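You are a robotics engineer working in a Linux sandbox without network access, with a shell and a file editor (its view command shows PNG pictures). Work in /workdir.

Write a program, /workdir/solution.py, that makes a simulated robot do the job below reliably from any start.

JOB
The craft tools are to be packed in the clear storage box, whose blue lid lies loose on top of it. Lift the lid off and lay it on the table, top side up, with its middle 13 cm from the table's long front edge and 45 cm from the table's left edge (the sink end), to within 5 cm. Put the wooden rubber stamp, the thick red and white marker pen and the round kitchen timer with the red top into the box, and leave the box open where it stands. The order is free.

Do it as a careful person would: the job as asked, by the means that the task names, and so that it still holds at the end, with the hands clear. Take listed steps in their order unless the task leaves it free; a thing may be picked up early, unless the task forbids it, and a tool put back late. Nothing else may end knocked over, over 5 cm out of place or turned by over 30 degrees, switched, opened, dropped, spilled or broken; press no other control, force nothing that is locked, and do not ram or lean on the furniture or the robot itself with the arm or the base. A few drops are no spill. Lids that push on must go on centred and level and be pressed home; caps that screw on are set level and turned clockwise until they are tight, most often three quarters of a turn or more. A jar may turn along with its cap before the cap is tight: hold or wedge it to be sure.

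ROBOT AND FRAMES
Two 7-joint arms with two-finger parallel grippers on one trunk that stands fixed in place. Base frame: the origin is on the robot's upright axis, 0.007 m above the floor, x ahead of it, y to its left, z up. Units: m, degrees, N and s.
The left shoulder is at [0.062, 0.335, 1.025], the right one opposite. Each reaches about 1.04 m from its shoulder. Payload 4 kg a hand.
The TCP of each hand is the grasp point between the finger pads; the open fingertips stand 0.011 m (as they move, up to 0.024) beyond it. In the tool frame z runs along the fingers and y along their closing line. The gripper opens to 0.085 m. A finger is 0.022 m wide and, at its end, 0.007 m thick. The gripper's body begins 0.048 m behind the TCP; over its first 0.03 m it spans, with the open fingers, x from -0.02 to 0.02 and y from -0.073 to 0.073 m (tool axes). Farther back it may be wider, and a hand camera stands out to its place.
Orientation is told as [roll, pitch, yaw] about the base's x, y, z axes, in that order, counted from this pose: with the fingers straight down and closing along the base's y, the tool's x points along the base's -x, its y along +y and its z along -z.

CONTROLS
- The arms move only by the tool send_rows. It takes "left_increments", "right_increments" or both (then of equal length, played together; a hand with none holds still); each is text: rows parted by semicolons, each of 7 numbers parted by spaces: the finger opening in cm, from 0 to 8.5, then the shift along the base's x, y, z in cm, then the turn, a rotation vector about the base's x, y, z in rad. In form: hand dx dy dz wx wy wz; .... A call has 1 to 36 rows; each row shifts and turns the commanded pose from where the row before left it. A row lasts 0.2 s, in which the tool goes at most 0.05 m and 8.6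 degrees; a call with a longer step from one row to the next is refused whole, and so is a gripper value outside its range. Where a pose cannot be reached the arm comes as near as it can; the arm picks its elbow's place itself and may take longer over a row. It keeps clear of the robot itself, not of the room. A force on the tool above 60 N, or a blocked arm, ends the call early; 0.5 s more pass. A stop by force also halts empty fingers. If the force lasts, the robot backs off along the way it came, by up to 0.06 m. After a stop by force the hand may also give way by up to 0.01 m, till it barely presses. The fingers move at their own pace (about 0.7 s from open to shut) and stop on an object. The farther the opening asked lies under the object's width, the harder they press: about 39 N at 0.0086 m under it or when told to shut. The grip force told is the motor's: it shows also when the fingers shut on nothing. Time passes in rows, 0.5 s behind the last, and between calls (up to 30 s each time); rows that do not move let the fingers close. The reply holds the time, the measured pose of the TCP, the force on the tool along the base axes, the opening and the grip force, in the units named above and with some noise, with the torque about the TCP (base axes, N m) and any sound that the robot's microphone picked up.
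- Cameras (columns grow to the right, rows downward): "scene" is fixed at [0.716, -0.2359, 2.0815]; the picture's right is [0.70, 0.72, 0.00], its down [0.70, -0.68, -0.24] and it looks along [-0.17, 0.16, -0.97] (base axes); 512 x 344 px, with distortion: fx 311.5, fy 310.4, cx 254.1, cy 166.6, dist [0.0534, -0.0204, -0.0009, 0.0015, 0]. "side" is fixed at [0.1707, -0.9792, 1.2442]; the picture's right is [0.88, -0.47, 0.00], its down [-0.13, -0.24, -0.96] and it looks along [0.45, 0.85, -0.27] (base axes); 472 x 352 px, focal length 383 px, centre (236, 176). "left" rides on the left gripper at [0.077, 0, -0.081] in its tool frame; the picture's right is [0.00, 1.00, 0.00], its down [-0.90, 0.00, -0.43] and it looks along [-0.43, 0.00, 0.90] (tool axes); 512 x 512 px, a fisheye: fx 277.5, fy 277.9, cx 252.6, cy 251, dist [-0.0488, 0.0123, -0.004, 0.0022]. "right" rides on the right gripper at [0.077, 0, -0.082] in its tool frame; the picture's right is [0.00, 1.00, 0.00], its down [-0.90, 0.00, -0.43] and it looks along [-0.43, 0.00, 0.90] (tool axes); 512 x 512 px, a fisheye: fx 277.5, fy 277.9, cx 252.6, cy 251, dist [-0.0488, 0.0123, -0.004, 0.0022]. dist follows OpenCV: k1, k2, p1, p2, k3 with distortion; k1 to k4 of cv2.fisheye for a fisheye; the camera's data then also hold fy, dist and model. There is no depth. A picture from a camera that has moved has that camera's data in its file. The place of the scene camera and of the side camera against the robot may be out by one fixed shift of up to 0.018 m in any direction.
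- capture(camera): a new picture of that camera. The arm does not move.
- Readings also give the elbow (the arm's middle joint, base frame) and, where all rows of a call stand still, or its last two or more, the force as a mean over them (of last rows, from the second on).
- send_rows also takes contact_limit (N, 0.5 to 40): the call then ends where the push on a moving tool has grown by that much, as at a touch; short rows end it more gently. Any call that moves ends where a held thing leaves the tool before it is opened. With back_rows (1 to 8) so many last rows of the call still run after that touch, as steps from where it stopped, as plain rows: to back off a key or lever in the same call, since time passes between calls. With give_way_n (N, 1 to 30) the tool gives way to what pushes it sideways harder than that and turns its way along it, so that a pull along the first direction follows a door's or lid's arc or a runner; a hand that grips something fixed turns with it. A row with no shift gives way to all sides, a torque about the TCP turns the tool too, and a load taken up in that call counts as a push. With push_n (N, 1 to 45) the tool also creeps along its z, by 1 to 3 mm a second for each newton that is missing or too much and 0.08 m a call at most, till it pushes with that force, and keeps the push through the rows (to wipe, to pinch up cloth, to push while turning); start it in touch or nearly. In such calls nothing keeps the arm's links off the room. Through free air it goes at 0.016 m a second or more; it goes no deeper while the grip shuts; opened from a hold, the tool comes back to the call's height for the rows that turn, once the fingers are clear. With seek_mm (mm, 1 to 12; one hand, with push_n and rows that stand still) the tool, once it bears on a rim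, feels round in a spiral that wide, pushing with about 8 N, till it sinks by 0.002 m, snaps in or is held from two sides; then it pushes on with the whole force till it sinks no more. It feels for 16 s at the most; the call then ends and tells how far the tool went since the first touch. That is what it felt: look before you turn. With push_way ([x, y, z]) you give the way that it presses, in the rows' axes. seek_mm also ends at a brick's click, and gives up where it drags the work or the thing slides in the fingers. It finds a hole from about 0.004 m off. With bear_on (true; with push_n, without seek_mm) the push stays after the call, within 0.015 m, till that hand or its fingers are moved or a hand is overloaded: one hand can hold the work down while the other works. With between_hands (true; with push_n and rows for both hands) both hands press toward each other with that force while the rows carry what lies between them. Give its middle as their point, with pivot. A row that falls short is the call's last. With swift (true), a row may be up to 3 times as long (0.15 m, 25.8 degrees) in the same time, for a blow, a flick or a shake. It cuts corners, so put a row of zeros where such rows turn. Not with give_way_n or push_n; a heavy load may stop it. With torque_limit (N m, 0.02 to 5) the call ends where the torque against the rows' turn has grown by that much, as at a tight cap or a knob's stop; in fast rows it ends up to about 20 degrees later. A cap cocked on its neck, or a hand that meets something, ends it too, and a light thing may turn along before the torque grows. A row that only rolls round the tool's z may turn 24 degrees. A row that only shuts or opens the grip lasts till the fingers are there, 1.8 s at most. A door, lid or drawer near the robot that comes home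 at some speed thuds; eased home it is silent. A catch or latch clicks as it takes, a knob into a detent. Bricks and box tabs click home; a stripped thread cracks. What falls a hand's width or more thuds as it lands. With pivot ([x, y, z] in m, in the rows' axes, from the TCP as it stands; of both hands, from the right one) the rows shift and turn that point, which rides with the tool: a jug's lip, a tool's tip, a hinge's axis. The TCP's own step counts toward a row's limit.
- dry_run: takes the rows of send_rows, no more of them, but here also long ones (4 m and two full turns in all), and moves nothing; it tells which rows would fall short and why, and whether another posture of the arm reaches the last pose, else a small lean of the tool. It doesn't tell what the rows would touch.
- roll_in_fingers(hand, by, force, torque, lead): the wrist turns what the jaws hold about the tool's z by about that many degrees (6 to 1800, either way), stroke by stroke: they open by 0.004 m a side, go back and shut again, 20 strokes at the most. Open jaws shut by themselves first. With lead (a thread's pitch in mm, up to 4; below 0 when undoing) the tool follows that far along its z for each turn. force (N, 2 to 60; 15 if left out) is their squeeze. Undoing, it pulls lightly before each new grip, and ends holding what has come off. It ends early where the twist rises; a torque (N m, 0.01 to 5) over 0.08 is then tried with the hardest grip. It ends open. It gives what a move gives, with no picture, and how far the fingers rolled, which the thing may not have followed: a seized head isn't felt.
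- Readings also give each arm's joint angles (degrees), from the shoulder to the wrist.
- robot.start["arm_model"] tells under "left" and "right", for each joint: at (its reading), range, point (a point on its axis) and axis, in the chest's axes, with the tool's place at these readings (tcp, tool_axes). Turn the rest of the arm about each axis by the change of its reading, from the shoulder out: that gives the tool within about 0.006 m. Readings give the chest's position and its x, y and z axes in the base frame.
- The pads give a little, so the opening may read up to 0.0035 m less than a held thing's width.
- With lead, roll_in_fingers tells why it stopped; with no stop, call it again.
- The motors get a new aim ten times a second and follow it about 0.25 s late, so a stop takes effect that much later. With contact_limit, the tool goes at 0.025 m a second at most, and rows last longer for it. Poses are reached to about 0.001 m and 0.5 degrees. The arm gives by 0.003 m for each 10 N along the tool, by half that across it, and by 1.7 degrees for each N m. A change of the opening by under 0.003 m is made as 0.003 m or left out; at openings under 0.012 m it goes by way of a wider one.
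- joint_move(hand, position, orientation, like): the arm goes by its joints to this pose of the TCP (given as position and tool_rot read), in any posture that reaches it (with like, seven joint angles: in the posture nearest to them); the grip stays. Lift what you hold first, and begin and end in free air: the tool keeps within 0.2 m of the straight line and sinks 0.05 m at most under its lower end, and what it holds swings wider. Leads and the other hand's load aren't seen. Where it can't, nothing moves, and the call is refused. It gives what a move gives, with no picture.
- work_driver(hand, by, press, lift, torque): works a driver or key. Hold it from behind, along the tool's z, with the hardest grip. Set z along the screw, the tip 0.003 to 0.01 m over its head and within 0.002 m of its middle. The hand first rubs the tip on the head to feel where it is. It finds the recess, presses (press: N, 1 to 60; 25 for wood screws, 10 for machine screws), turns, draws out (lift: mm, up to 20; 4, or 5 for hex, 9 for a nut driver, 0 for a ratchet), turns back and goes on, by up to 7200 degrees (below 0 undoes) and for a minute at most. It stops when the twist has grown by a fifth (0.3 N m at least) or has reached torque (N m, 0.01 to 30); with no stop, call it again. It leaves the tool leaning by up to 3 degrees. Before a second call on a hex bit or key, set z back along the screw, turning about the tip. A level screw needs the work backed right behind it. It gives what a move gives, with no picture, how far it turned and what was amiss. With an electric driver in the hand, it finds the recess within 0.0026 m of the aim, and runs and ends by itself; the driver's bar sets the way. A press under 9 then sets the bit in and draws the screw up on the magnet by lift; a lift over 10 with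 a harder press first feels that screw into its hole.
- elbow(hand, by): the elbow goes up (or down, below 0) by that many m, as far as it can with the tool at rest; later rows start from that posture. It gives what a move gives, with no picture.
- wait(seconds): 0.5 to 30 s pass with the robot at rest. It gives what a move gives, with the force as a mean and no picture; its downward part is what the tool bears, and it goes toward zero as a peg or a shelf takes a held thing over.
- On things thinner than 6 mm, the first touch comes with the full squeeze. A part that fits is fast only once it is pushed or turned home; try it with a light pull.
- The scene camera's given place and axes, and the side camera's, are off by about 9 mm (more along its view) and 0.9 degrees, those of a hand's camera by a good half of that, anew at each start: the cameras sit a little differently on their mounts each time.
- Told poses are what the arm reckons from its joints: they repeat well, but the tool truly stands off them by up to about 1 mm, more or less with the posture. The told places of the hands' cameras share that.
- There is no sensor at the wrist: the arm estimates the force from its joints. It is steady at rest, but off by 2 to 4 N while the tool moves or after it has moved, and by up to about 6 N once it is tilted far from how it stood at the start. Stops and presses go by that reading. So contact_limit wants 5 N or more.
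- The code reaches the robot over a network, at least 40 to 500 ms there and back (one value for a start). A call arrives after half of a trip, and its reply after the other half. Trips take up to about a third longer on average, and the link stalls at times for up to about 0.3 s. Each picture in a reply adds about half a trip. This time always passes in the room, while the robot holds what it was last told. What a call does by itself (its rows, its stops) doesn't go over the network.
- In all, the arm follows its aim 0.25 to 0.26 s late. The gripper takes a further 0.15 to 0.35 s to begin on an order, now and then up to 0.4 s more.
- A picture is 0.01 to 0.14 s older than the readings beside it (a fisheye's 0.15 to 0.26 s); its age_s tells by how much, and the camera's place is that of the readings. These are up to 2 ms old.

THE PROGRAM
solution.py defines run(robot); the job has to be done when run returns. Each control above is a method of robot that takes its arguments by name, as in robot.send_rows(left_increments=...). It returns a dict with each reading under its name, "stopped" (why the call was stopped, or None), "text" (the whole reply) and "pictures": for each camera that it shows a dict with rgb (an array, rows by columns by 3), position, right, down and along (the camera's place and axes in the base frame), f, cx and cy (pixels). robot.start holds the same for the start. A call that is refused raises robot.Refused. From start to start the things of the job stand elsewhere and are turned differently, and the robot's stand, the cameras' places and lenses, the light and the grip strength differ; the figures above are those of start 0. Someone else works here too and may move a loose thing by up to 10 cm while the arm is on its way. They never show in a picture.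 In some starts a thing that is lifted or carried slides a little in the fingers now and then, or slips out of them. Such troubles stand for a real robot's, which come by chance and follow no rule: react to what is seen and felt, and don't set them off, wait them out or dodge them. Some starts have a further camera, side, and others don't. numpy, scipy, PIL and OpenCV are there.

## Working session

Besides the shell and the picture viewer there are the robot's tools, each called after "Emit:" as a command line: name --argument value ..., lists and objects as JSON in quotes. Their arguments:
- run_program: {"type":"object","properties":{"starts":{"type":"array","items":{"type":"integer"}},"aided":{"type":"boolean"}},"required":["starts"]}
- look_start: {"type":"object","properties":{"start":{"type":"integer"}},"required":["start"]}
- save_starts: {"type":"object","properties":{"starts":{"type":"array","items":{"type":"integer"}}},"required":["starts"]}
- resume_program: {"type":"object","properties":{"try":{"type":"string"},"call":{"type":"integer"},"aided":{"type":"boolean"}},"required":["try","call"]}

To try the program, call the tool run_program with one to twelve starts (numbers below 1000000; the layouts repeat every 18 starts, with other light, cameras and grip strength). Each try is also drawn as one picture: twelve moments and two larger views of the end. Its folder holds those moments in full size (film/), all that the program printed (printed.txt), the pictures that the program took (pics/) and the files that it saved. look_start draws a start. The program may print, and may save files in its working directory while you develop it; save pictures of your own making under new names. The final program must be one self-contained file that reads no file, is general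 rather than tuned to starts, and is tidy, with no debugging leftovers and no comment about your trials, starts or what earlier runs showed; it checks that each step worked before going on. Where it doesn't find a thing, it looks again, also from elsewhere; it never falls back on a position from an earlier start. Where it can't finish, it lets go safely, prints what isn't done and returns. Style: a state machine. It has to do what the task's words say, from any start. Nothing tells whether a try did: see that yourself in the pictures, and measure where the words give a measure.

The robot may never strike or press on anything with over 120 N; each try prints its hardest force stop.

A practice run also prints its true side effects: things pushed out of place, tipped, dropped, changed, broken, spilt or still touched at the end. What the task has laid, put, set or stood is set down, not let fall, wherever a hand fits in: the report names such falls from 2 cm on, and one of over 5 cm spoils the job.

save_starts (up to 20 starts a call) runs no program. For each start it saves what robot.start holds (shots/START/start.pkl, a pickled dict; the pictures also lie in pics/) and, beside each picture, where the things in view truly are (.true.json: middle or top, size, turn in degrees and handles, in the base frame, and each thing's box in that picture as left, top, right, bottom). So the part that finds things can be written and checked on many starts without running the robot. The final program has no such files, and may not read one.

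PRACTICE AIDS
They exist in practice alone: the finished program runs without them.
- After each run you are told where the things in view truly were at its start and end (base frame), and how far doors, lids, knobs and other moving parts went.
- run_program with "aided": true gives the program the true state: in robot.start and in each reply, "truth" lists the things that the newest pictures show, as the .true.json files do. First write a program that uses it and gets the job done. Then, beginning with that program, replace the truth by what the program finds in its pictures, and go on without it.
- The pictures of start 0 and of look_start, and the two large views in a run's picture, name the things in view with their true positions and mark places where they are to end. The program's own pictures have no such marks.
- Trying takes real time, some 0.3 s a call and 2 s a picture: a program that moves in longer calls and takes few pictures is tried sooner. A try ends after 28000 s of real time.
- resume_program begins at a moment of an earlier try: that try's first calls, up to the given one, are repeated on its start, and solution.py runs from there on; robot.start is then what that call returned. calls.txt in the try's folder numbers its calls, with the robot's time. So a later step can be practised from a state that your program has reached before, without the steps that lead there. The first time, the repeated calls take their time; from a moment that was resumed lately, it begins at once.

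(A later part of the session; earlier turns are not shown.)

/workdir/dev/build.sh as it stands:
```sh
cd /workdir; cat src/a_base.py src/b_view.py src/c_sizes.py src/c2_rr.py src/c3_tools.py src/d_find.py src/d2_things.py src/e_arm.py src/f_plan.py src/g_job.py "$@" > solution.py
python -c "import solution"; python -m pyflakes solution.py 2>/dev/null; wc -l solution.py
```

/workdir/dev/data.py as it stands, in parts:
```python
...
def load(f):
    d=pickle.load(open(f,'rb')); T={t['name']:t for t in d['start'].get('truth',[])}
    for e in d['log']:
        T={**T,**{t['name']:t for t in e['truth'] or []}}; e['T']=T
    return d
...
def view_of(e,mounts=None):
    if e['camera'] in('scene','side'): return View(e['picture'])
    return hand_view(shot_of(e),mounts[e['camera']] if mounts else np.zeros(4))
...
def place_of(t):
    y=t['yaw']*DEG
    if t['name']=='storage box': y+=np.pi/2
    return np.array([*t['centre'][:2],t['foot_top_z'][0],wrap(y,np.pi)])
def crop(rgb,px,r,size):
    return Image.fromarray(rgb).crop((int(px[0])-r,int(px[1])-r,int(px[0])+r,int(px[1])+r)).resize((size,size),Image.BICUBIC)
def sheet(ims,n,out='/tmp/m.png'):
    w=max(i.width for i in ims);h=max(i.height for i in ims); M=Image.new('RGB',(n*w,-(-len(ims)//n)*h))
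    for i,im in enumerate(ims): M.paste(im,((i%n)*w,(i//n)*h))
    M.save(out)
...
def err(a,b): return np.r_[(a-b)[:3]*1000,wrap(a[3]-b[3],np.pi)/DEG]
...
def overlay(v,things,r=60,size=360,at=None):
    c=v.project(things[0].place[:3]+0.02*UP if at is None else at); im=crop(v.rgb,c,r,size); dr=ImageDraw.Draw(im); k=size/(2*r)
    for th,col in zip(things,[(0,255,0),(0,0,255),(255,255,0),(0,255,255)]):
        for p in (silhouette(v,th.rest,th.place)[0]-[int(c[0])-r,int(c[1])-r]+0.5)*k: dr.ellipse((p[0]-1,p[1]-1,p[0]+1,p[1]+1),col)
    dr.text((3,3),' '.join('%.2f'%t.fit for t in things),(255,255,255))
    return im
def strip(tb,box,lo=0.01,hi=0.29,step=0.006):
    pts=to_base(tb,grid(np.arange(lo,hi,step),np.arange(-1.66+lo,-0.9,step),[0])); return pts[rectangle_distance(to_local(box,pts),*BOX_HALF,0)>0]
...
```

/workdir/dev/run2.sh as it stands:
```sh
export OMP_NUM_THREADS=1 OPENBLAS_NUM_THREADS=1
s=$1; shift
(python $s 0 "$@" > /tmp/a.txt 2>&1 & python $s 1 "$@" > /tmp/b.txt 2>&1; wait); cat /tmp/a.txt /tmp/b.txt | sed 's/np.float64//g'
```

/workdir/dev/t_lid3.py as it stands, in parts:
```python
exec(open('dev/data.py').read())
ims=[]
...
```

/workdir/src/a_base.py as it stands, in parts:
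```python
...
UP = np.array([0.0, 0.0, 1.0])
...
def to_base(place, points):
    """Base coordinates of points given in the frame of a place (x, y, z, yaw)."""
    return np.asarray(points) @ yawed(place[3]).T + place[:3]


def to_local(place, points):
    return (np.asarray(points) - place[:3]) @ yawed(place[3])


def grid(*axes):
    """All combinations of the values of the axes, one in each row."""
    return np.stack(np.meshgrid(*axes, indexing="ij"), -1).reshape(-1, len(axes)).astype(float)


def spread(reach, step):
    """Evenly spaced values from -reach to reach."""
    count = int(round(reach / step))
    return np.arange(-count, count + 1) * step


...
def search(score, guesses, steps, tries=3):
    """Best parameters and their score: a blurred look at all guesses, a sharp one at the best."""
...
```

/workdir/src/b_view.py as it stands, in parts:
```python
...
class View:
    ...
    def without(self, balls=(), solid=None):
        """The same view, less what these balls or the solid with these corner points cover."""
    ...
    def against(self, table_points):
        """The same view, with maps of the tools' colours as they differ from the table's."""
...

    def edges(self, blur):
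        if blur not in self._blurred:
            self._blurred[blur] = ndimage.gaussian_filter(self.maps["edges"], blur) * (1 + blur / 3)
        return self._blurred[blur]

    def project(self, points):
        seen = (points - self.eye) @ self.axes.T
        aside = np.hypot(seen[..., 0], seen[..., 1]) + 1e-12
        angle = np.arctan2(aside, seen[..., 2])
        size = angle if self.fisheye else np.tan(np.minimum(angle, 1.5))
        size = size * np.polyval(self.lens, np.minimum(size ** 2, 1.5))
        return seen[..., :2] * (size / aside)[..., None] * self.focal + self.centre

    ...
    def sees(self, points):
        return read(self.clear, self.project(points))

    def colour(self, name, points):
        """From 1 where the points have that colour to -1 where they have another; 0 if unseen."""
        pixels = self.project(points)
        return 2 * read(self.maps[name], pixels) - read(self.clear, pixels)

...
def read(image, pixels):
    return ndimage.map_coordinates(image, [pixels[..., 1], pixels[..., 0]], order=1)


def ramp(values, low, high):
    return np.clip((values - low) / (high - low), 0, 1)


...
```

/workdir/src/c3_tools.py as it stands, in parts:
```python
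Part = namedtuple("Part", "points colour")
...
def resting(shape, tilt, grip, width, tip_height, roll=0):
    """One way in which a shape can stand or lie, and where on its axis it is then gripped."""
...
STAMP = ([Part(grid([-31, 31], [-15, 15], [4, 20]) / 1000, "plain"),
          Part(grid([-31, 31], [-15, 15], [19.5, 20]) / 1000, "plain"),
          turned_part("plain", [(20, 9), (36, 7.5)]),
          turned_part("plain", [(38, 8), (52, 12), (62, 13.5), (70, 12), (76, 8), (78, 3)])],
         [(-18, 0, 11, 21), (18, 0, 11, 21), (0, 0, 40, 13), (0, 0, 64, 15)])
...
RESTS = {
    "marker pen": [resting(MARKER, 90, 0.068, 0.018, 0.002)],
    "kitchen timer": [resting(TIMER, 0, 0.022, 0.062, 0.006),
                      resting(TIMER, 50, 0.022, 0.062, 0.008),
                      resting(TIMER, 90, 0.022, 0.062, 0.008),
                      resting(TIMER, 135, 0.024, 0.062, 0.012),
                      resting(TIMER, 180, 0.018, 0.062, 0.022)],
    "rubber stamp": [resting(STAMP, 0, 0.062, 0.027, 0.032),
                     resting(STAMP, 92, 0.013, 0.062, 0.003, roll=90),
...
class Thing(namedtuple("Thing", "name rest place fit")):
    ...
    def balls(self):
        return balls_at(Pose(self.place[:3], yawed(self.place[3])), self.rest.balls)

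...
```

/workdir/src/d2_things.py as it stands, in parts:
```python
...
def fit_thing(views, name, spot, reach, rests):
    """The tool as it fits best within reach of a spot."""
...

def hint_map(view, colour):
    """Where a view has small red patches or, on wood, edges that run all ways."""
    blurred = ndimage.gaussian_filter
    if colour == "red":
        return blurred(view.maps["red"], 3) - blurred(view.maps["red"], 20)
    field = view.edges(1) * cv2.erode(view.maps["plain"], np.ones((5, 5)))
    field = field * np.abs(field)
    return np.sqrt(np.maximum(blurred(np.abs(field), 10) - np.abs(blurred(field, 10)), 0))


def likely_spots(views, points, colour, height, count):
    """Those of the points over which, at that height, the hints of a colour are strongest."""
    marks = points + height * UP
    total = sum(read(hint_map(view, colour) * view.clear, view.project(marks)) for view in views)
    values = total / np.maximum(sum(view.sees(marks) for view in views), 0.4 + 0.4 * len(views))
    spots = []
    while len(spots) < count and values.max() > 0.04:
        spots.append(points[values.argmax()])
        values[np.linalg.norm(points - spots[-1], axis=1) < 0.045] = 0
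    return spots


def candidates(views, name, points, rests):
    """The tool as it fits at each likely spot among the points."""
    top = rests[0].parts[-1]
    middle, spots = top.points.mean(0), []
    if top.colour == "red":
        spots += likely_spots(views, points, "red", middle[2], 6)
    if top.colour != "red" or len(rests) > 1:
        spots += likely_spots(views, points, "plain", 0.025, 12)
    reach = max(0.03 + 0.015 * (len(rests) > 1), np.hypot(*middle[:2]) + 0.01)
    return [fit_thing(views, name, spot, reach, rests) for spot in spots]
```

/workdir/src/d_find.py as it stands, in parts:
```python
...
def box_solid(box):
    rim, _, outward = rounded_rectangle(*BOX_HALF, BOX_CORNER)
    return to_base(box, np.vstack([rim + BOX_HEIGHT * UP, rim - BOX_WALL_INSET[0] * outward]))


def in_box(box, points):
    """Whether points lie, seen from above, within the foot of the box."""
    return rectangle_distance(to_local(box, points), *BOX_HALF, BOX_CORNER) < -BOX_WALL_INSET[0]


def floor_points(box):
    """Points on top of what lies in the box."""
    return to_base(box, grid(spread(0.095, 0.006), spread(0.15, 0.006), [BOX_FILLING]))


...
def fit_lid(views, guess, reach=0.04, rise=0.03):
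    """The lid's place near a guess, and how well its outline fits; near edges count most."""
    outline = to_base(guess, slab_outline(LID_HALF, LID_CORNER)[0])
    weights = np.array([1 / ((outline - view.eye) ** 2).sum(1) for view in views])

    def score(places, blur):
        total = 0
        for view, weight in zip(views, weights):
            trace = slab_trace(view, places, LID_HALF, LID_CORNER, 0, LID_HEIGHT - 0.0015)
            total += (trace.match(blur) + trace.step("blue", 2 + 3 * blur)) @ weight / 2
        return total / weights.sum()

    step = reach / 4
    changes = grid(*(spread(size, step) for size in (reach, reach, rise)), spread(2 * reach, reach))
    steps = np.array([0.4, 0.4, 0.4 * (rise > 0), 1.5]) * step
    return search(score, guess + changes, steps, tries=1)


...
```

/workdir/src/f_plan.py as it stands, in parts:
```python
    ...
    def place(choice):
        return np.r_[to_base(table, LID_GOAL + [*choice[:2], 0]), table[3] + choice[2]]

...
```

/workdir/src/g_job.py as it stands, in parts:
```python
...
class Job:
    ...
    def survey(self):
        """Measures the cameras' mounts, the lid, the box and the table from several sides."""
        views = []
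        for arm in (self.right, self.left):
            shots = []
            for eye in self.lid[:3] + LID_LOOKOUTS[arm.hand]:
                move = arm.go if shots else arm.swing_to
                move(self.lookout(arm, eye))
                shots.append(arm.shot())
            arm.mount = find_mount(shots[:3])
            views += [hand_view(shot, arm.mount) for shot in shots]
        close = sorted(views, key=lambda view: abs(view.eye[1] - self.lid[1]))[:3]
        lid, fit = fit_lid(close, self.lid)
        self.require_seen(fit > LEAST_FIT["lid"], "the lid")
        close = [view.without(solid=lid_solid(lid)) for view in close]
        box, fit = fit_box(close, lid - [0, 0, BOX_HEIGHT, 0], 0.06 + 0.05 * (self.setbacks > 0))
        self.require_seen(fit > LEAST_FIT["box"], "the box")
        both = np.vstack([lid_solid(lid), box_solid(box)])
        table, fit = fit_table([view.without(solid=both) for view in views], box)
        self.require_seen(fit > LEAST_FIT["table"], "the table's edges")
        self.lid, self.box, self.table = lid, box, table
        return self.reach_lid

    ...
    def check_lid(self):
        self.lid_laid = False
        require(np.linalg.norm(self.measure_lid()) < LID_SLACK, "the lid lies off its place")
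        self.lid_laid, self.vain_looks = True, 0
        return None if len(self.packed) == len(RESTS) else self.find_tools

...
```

View /tmp/m.png

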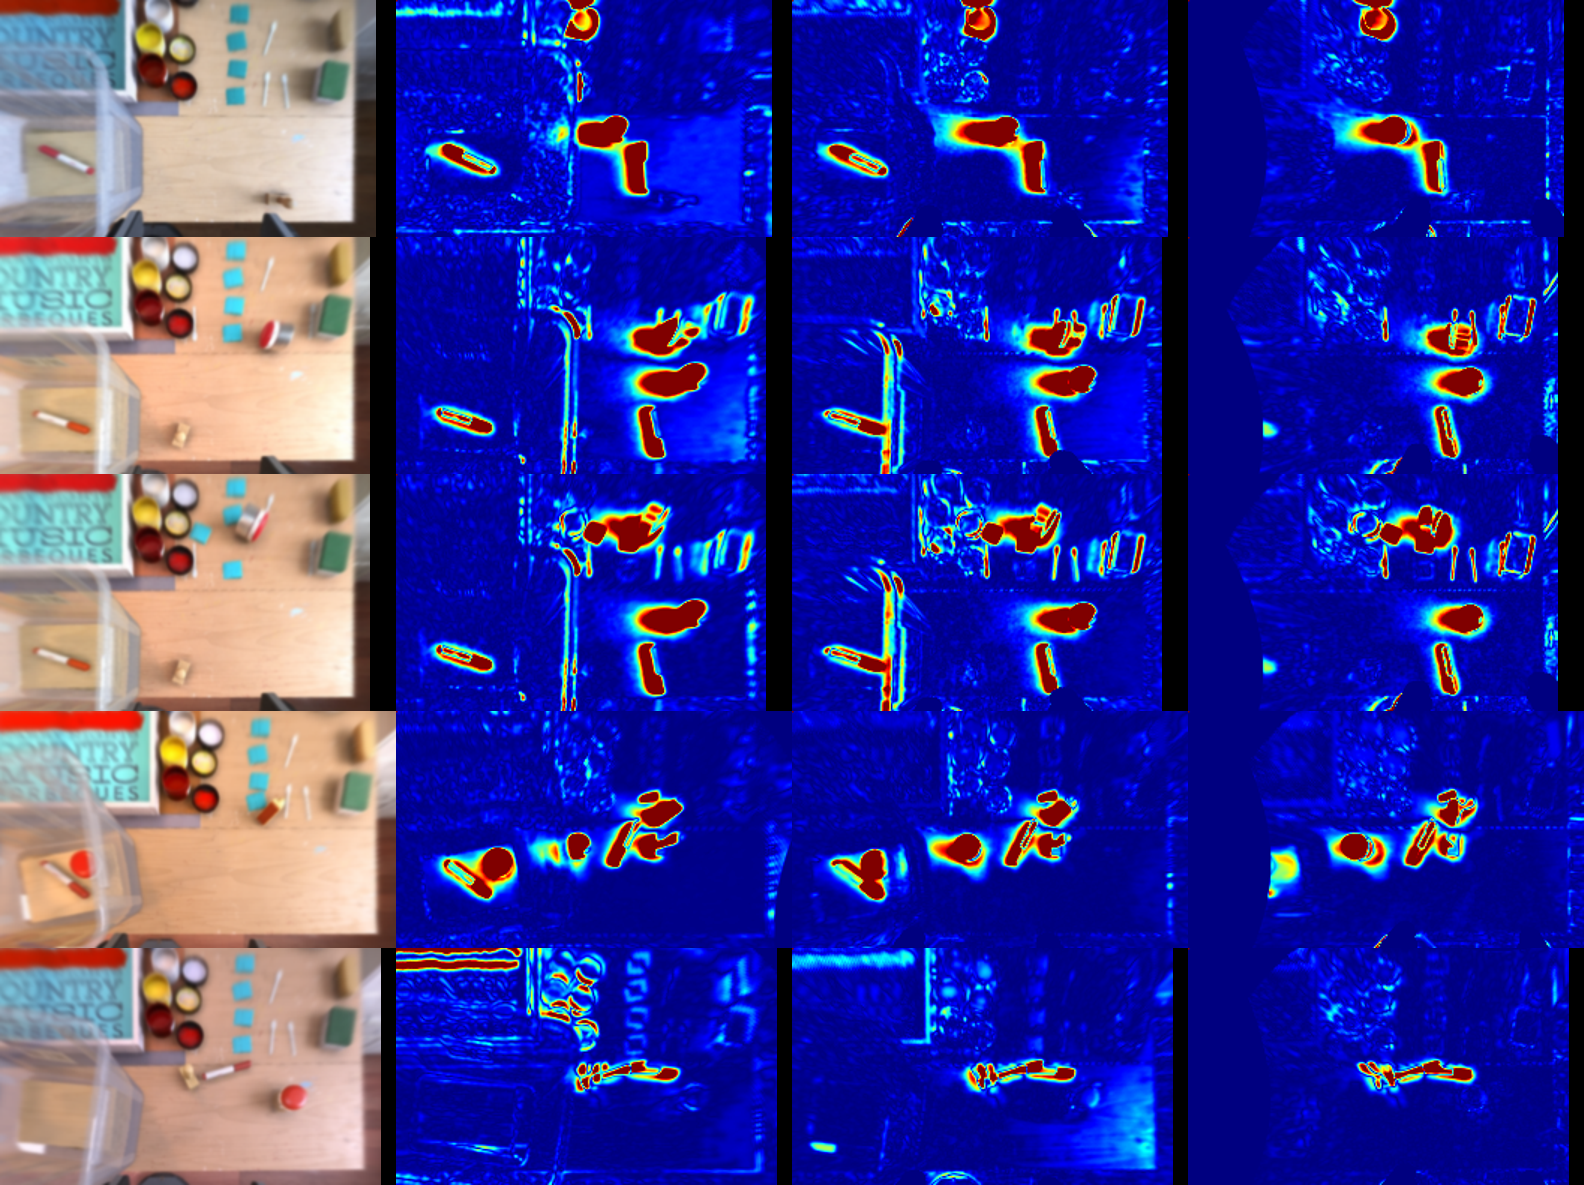

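```bash
cd /workdir && python - <<'E'
import re
p='src/b_view.py'; s=open(p).read()
s=s.replace('''    def edges(self, blur):
''','''    def since(self, earlier, height):
        """The same view, with a map of what has changed at that height since an earlier one."""
        rays = self.rays(self.pixels)
        points = self.eye + rays * (height - self.eye[2]) / np.minimum(rays[..., 2:], -0.05)
        pixels = earlier.project(points).astype(np.float32)
        shared = self.clear * read(earlier.clear, pixels)
        change = self.tone - cv2.remap(earlier.tone, pixels, None, cv2.INTER_LINEAR)
        change = cv2.GaussianBlur(change - np.median(change[shared > 0.99], 0), (0, 0), 1.5)
        view = copy.copy(self)
        view.maps = dict(self.maps, new=ramp(np.linalg.norm(change, axis=-1), 0.12, 0.3) * shared)
        return view

    def edges(self, blur):
''')
open(p,'w').write(s)
p='src/d2_things.py'; s=open(p).read()
a=s.index('def hint_map'); 
s=s[:a]+'''def hint_map(view, colour):
    """Where a view has small red patches, new outlines or, on wood, edges that run all ways."""
    blurred = ndimage.gaussian_filter
    if colour == "red":
        return blurred(view.maps["red"], 3) - blurred(view.maps["red"], 20)
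    if colour == "new":
        return blurred(np.abs(view.edges(1)) * view.maps["new"], 8) * blurred(view.maps["new"], 6)
    field = view.edges(1) * cv2.erode(view.maps["plain"], np.ones((5, 5)))
    field = field * np.abs(field)
    return np.sqrt(np.maximum(blurred(np.abs(field), 10) - np.abs(blurred(field, 10)), 0))


def likely_spots(views, points, colour, height, count):
    """Those of the points over which, at that height, the hints of a colour are strongest."""
    marks = points + height * UP
    total = sum(read(hint_map(view, colour) * view.clear, view.project(marks)) for view in views)
    values = total / np.maximum(sum(view.sees(marks) for view in views), 0.4 + 0.4 * len(views))
    spots = []
    while len(spots) < count and values.max() > 0.04:
        spots.append(points[values.argmax()])
        values[np.linalg.norm(points - spots[-1], axis=1) < 0.045] = 0
    return spots


def candidates(views, name, points):
    """The tool in its usual rest, as it fits at each likely spot among the points."""
    rest = RESTS[name][0]
    middle = rest.parts[-1].points.mean(0)
    if rest.parts[-1].colour == "red":
        spots = likely_spots(views, points, "red", middle[2], 6)
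    else:
        spots = likely_spots(views, points, "plain", 0.025, 12)
    reach = max(0.03, np.hypot(*middle[:2]) + 0.01)
    return [fit_thing(views, name, spot, reach, [rest]) for spot in spots]


def fallen_candidates(views, name, points):
    """The tool in any rest, as it fits where something has come to lie among the points."""
    things = []
    for spot in likely_spots(views, points, "new", 0.02, 7):
        thing = fit_thing(views, name, spot, 0.04, RESTS[name])
        new = np.mean([view.colour("new", thing.balls()[:, :3]) for view in views])
        things.append(thing._replace(fit=thing.fit * ramp(new, -1, 0.3)))
    return things


'''
open(p,'w').write(s)
E
cat > dev/t_chg.py <<'E'
exec(open('dev/data.py').read())
ims=[]; half=int(sys.argv[1])
for s,k,name in [(7,3,'kitchen timer'),(7,5,'rubber stamp'),(24,3,'kitchen timer'),(24,4,'kitchen timer'),(28,3,'rubber stamp'),(30,1,'marker pen'),(8,3,'rubber stamp'),(9,2,'kitchen timer'),(10,2,'rubber stamp'),(9,2,'rubber stamp')][half::2]:
    f='runs/019_start%d/log.pkl'%s; d=load(f); m=d['mounts']; box=d['box']; tb=d['table']
    es=[e for e in d['log'] if e['tag']=='find_tools']; sw=[es[i:i+3] for i in range(0,len(es)-2,3)]
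    by=to_local(tb,box[:3])[1]
    P=to_base(tb,grid(np.arange(-0.03,0.6,0.006),np.arange(-1.69,by,0.006),[0])); P=P[~in_box(box,P)]
    V=[view_of(e,m).since(view_of(e0,m),box[2]+0.01) for e,e0 in zip(sw[k],sw[0])]
    out=[v.without(solid=box_solid(box)).against(strip(tb,box)) for v in V[1:]]; ins=[V[0].against(floor_points(box))]
    tr=np.array(sw[k][2]['T'][name]['centre']); t0=time.time()
    print(s,k,name,tr.tolist())
    for vs,pts in((out,P),(ins,floor_points(box))):
        c=fallen_candidates(vs,name,pts)
        print('   ',['%.2f r%d d%.0f'%(t.fit,[r is t.rest for r in RESTS[name]].index(True),1000*np.linalg.norm(t.place[:2]-tr[:2])) for t in c],'%.0fs'%(time.time()-t0))
        c.sort(key=lambda t:-t.fit)
        for t in c[:2]: ims.append(overlay(vs[0],[t],50,260))
sheet(ims,6,'/tmp/m%d.png'%half)
E
bash dev/run2.sh dev/t_chg.py; python -c "
from PIL import Image
a,b=Image.open('/tmp/m0.png'),Image.open('/tmp/m1.png'); M=Image.new('RGB',(a.width,a.height+b.height)); M.paste(a,(0,0)); M.paste(b,(0,a.height)); M.resize((M.width*3//4,M.height*3//4)).save('/tmp/m.png')"
```

```text
7 3 kitchen timer [1.113, -0.255, 0.793]
    ['0.35 r0 d16', '0.00 r2 d101', '0.14 r2 d114', '0.10 r3 d380', '0.00 r3 d172', '0.06 r3 d384', '0.07 r2 d385'] 10s
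    ['0.00 r3 d603', '0.00 r4 d579', '0.00 r3 d550'] 12s
24 3 kitchen timer [0.778, -0.602, 0.809]
    ['0.50 r2 d6', '0.50 r2 d6', '0.14 r1 d66', '0.50 r2 d6', '0.01 r2 d136', '0.50 r2 d6', '0.02 r2 d93'] 9s
    ['0.00 r3 d528', '0.00 r3 d661', '0.00 r3 d645'] 12s
28 3 rubber stamp [0.817, -0.444, 0.805]
    ['0.16 r1 d42', '0.11 r3 d322', '0.13 r1 d90', '0.11 r3 d322', '0.07 r1 d68', '0.08 r0 d198', '0.07 r1 d398'] 12s
    ['0.22 r1 d561', '0.00 r0 d474', '0.22 r1 d581', '0.00 r3 d429', '0.25 r3 d519', '0.23 r1 d581'] 17s
8 3 rubber stamp [0.533, 0.035, 0.853]
    ['0.05 r3 d420', '0.08 r2 d627', '0.09 r2 d441', '0.04 r1 d528', '0.06 r2 d587', '0.07 r0 d479', '0.00 r3 d325'] 12s
    ['0.35 r3 d23', '0.16 r3 d191', '0.35 r0 d2', '0.32 r1 d99', '0.32 r1 d101', '0.00 r2 d227', '0.10 r0 d178'] 18s
10 2 rubber stamp [0.719, -0.423, 0.814]
    ['0.13 r3 d316', '0.00 r3 d41', '0.05 r3 d62', '0.00 r2 d176', '0.13 r3 d346', '0.01 r3 d278', '0.00 r1 d240'] 12s
    ['0.20 r3 d490', '0.20 r2 d489', '0.23 r1 d519', '0.21 r1 d539', '0.00 r2 d376', '0.21 r1 d539'] 18s
7 5 rubber stamp [0.201, -1.175, 0.006]
    ['0.01 r1 d1282', '0.01 r1 d1280', '0.03 r3 d986', '0.12 r1 d1269', '0.04 r0 d803', '0.07 r3 d1327', '0.24 r3 d1230'] 13s
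    ['0.17 r3 d1363', '0.26 r1 d1260', '0.26 r1 d1260'] 16s
24 4 kitchen timer [0.919, -0.527, 0.809]
    ['0.48 r2 d4', '0.09 r3 d78', '0.48 r2 d4', '0.48 r2 d4', '0.48 r2 d4', '0.00 r1 d273', '0.00 r3 d181'] 10s
    ['0.06 r2 d527', '0.00 r3 d656', '0.00 r3 d618'] 13s
30 1 marker pen [0.74, -0.292, 0.777]
    ['0.61 r0 d1', '0.01 r0 d132', '0.61 r0 d1', '0.61 r0 d1', '0.09 r0 d86'] 4s
    [] 4s
9 2 kitchen timer [0.581, 0.093, 0.833]
    ['0.09 r2 d642', '0.08 r3 d328', '0.08 r3 d328'] 4s
    ['0.00 r3 d140', '0.46 r0 d3', '0.46 r0 d3', '0.46 r0 d4', '0.46 r0 d4', '0.00 r3 d91'] 9s
9 2 rubber stamp [0.764, -0.267, 0.814]
    ['0.04 r3 d308', '0.08 r3 d146', '0.02 r3 d187'] 6s
    ['0.24 r3 d343', '0.24 r3 d343', '0.19 r2 d402', '0.21 r2 d384', '0.21 r2 d382', '0.21 r2 d382'] 12s
```

View /tmp/m.png

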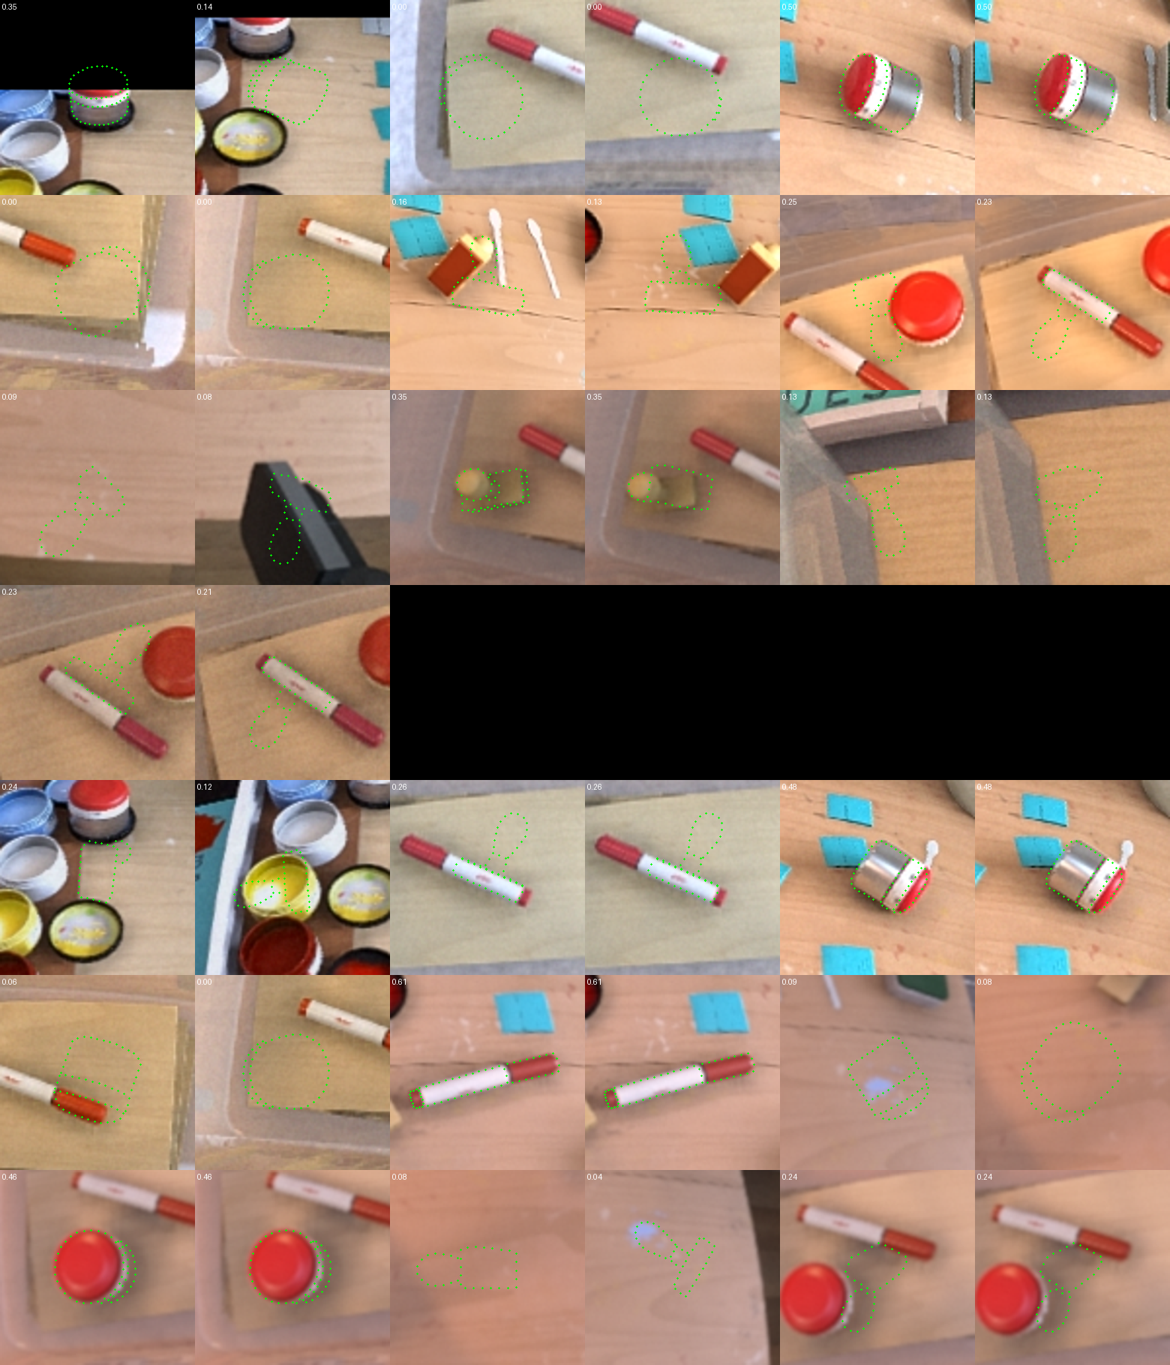

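```bash
cd /workdir && cat dev/t_rests.py; cat > /tmp/t.py <<'E'
exec(open('dev/data.py').read())
f='runs/019_start28/log.pkl'; d=load(f); m=d['mounts']; box=d['box']; tb=d['table']
es=[e for e in d['log'] if e['tag']=='find_tools'][9:12]
V=[view_of(e,m).without(solid=box_solid(box)).against(strip(tb,box)) for e in es[1:]]
print(es[2]['T']['rubber stamp'])
ims=[]
name='rubber stamp'
for pad in (None,(29,13),(28,12)):
    S=(([Part(grid([-pad[0],pad[0]],[-pad[1],pad[1]],[0,4])/1000,'red')] if pad else [])+STAMP[0],STAMP[1])
    R=[resting(S,114,.013,.03,.008)]
    t=fit_thing(V,name,np.array([0.81,-0.437,box[2]]),0.015,R); print(t.place*[1000,1000,1000,57.3],t.fit)
    ims+=[overlay(v,[t],35,350) for v in V]
for v in V:
    c=v.project(t.place[:3]+.02*UP); ims.append(crop((255*np.dstack([v.maps['red'],v.maps['plain'],np.abs(v.maps['edges'])])).astype(np.uint8),c,35,350))
sheet(ims,4)
E
python /tmp/t.py
```

```text
exec(open('dev/data.py').read())
ims=[]
for f in LOGS[int(sys.argv[1])::2]:
    d=load(f); m=mounts_of(f,d); tb=table_of(d); L=d['log']
    for i,e in enumerate(L):
        n=e['tag'][5:]
        if not e['tag'].startswith('near') or 'marker' in n: continue
        t=e['T'][n]; vs=[tool_view(d,m,L[i-1]),tool_view(d,m,e)]; t0=time.time()
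        ths=[fit_thing(vs,n,np.r_[t['centre'][:2],tb[2]],0.03,[r]) for r in RESTS[n]]; b=max(ths,key=lambda t:t.fit)
        print(n[:3],f[9:-8],'tilt',t.get('tilt'),['%.2f'%x.fit for x in ths],'%.1fs'%(time.time()-t0))
        if t.get('tilt',0)>5: ims+=[overlay(vs[0],[b],45,300),overlay(vs[1],[b],80,300)]
if ims: sheet(ims,4,'/tmp/m%s.png'%sys.argv[1])
{'name': 'rubber stamp', 'centre': [0.817, -0.444, 0.805], 'size': [0.062, 0.03, 0.078], 'yaw': -45.0, 'tilt': 110, 'foot_top_z': [0.763, 0.848]}
[ 796.5 -426.   784.   312.8] 0.09179001114739667
[ 795.8 -426.2  784.   313.6] 0.42055109183547174
[ 796.2 -426.2  784.   312.8] 0.4266801712396133
```

View /tmp/m.png

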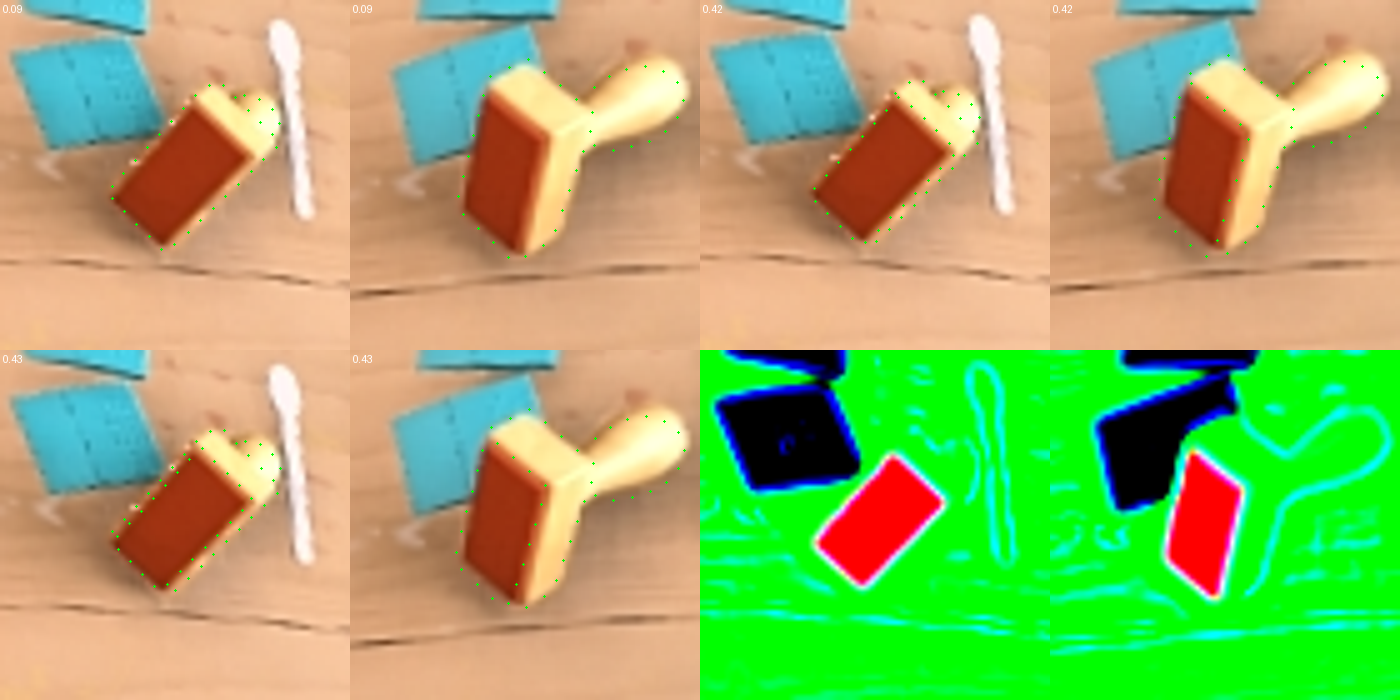

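```bash
cd /workdir && cat > /tmp/t.py <<'E'
exec(open('dev/data.py').read())
name='rubber stamp'
pad=Part(grid([-28,28],[-12,12],[0,4])/1000,'red')
S=([pad]+STAMP[0],STAMP[1])
R1=resting(S,0,.062,.027,.032); R2=R1._replace(parts=R1.parts[1:])
for f in sorted(glob.glob('runs/01[89]*/log.pkl'))[int(sys.argv[1])::2]:
    d=load(f); m=d['mounts']; box=d['box']; tb=d['table']
    es=[e for e in d['log'] if e['tag']=='find_tools'][1:3]
    if not es or name not in es[1]['T']: continue
    tr=place_of(es[1]['T'][name]); out=[]
    near=[e for e in d['log'] if e['tag']=='reach_tool']; near=[near[i:i+2] for i in range(0,len(near),2) if np.linalg.norm(np.array(near[i+1]['read']['right_position'][:2])-tr[:2])<0.02][:1]
    for E in [es]+near:
        V=[view_of(e,m).without(solid=box_solid(box)).against(strip(tb,box)) for e in E]
        for R in (RESTS[name][0],R1,R2):
            t=fit_thing(V,name,np.r_[tr[:2],box[2]],0.015,[R]); out.append('%.2f/%.0f'%(t.fit,np.linalg.norm(err(t.place,tr)[:2])))
        out.append('|')
    print(f[5:-8],'dz %.0f'%(1000*(box[2]-tr[2])),*out)
E
bash dev/run2.sh /tmp/t.py
```

```text
019_start10 dz -3 0.44/3 0.46/4 0.46/4 | 0.44/3 0.50/2 0.50/2 |
019_start15 dz 0 0.44/3 0.47/2 0.47/2 |
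019_start28 dz 1 0.49/1 0.48/1 0.48/1 | 0.55/1 0.59/0 0.59/0 |
019_start6 dz -8 0.44/3 0.46/2 0.46/2 | 0.41/4 0.53/2 0.53/2 |
019_start8 dz 1 0.38/3 0.43/3 0.43/3 | 0.49/2 0.50/1 0.50/1 |
019_start24 dz -3 0.40/1 0.47/1 0.47/1 | 0.42/2 0.45/1 0.45/1 |
019_start30 dz -1 0.37/0 0.42/1 0.42/1 | 0.55/22 0.49/19 0.49/19 |
019_start7 dz 0 0.31/4 0.28/5 0.28/5 | 0.33/1 0.32/3 0.32/3 |
019_start9 dz 2 0.33/1 0.27/2 0.27/2 | 0.51/2 0.45/2 0.45/2 |
```

```bash
cd /workdir && python - <<'E'
p='src/d_find.py'; s=open(p).read()
s=s.replace('''    step = reach / 4
    changes = grid(*(spread(size, step) for size in (reach, reach, rise)), spread(2 * reach, reach))
    steps = np.array([0.4, 0.4, 0.4 * (rise > 0), 1.5]) * step
    return search(score, guess + changes, steps, tries=1)
''','''    steps = np.array([1, 1, 1, 4]) * min(reach / 4, 0.01)
    changes = grid(*map(spread, (reach, reach, rise, 2 * reach), steps))
    return search(score, guess + changes, 0.4 * steps * [1, 1, rise > 0, 1])
''')
open(p,'w').write(s)
E
cat > dev/t_lid3.py <<'E'
exec(open('dev/data.py').read())
rng=np.random.default_rng(0)
for f in sorted(glob.glob(sys.argv[2]+'/log.pkl'))[int(sys.argv[1])::2]:
    d=load(f); m=d['mounts']; es=[e for e in d['log'] if e['tag']=='reach_lid'][:2]
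    if not es: continue
    i=[e['n'] for e in d['log']].index(es[0]['n']); sv=[view_of(e,m) for e in d['log'][i-6:i]]
    tr=place_of(es[0]['T']['box lid']); vs=[view_of(e,m) for e in es]; close=[sv[0],sv[2],sv[5]]
    a=fit_lid(close,tr+[.01,-.01,.005,.03]); R=[a,fit_lid(vs[:1],a[0],0.1,0),fit_lid(vs[:1],a[0]+[.045,.01,0,0],0.1,0),fit_lid(vs[:1],a[0]+[-.01,.065,0,.1],0.1,0),fit_lid(vs+close,a[0],0.012,0.009)]
    print(f[9:-8],*[x for r in R for x in(err(r[0],tr).round().astype(int),'%.2f'%r[1])])
E
bash dev/run2.sh dev/t_lid3.py 'runs/019*'
```

```text
start10 [1 0 1 0] 0.66 [-1 -1  1  0] 0.54 [-1 -1  1  0] 0.52 [-1  0  1  0] 0.52 [0 0 0 0] 0.59
start15 [2 0 0 0] 0.61 [0 3 0 0] 0.62 [0 3 0 0] 0.62 [0 3 0 0] 0.62 [ 1  1  1 -1] 0.61
start28 [ 1 -1 -1  0] 0.66 [ 1  0 -1  0] 0.67 [ 1  0 -1  0] 0.66 [ 1  0 -1  0] 0.67 [ 0 -1  1  0] 0.64
start6 [ 0 -1 -3  0] 0.56 [ 0  3 -3  0] 0.55 [ 0  3 -3  0] 0.54 [ 0  3 -3  0] 0.55 [ 0  0 -2 -1] 0.47
start8 [ 0 -1  1  1] 0.61 [-1  1  1  1] 0.50 [-1  1  1  1] 0.49 [-1  1  1  1] 0.50 [0 0 0 1] 0.51
start24 [-1  0 -1  0] 0.66 [-1  0 -1  0] 0.59 [-1  0 -1  0] 0.58 [-1  0 -1  0] 0.59 [-1  0  0  0] 0.59
start30 [ 1 -1  0  0] 0.61 [-1  3  0  0] 0.57 [-1  3  0  0] 0.56 [-1  2  0  0] 0.56 [0 0 0 0] 0.55
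start7 [1 1 3 0] 0.54 [-3 -1  3  0] 0.54 [-3 -1  3  0] 0.52 [-3 -1  3  0] 0.52 [0 0 0 0] 0.55
start9 [ 1 -2  2  0] 0.60 [-2  1  2  1] 0.60 [-1  1  2  1] 0.59 [-2  1  2  1] 0.59 [0 1 0 2] 0.50
```

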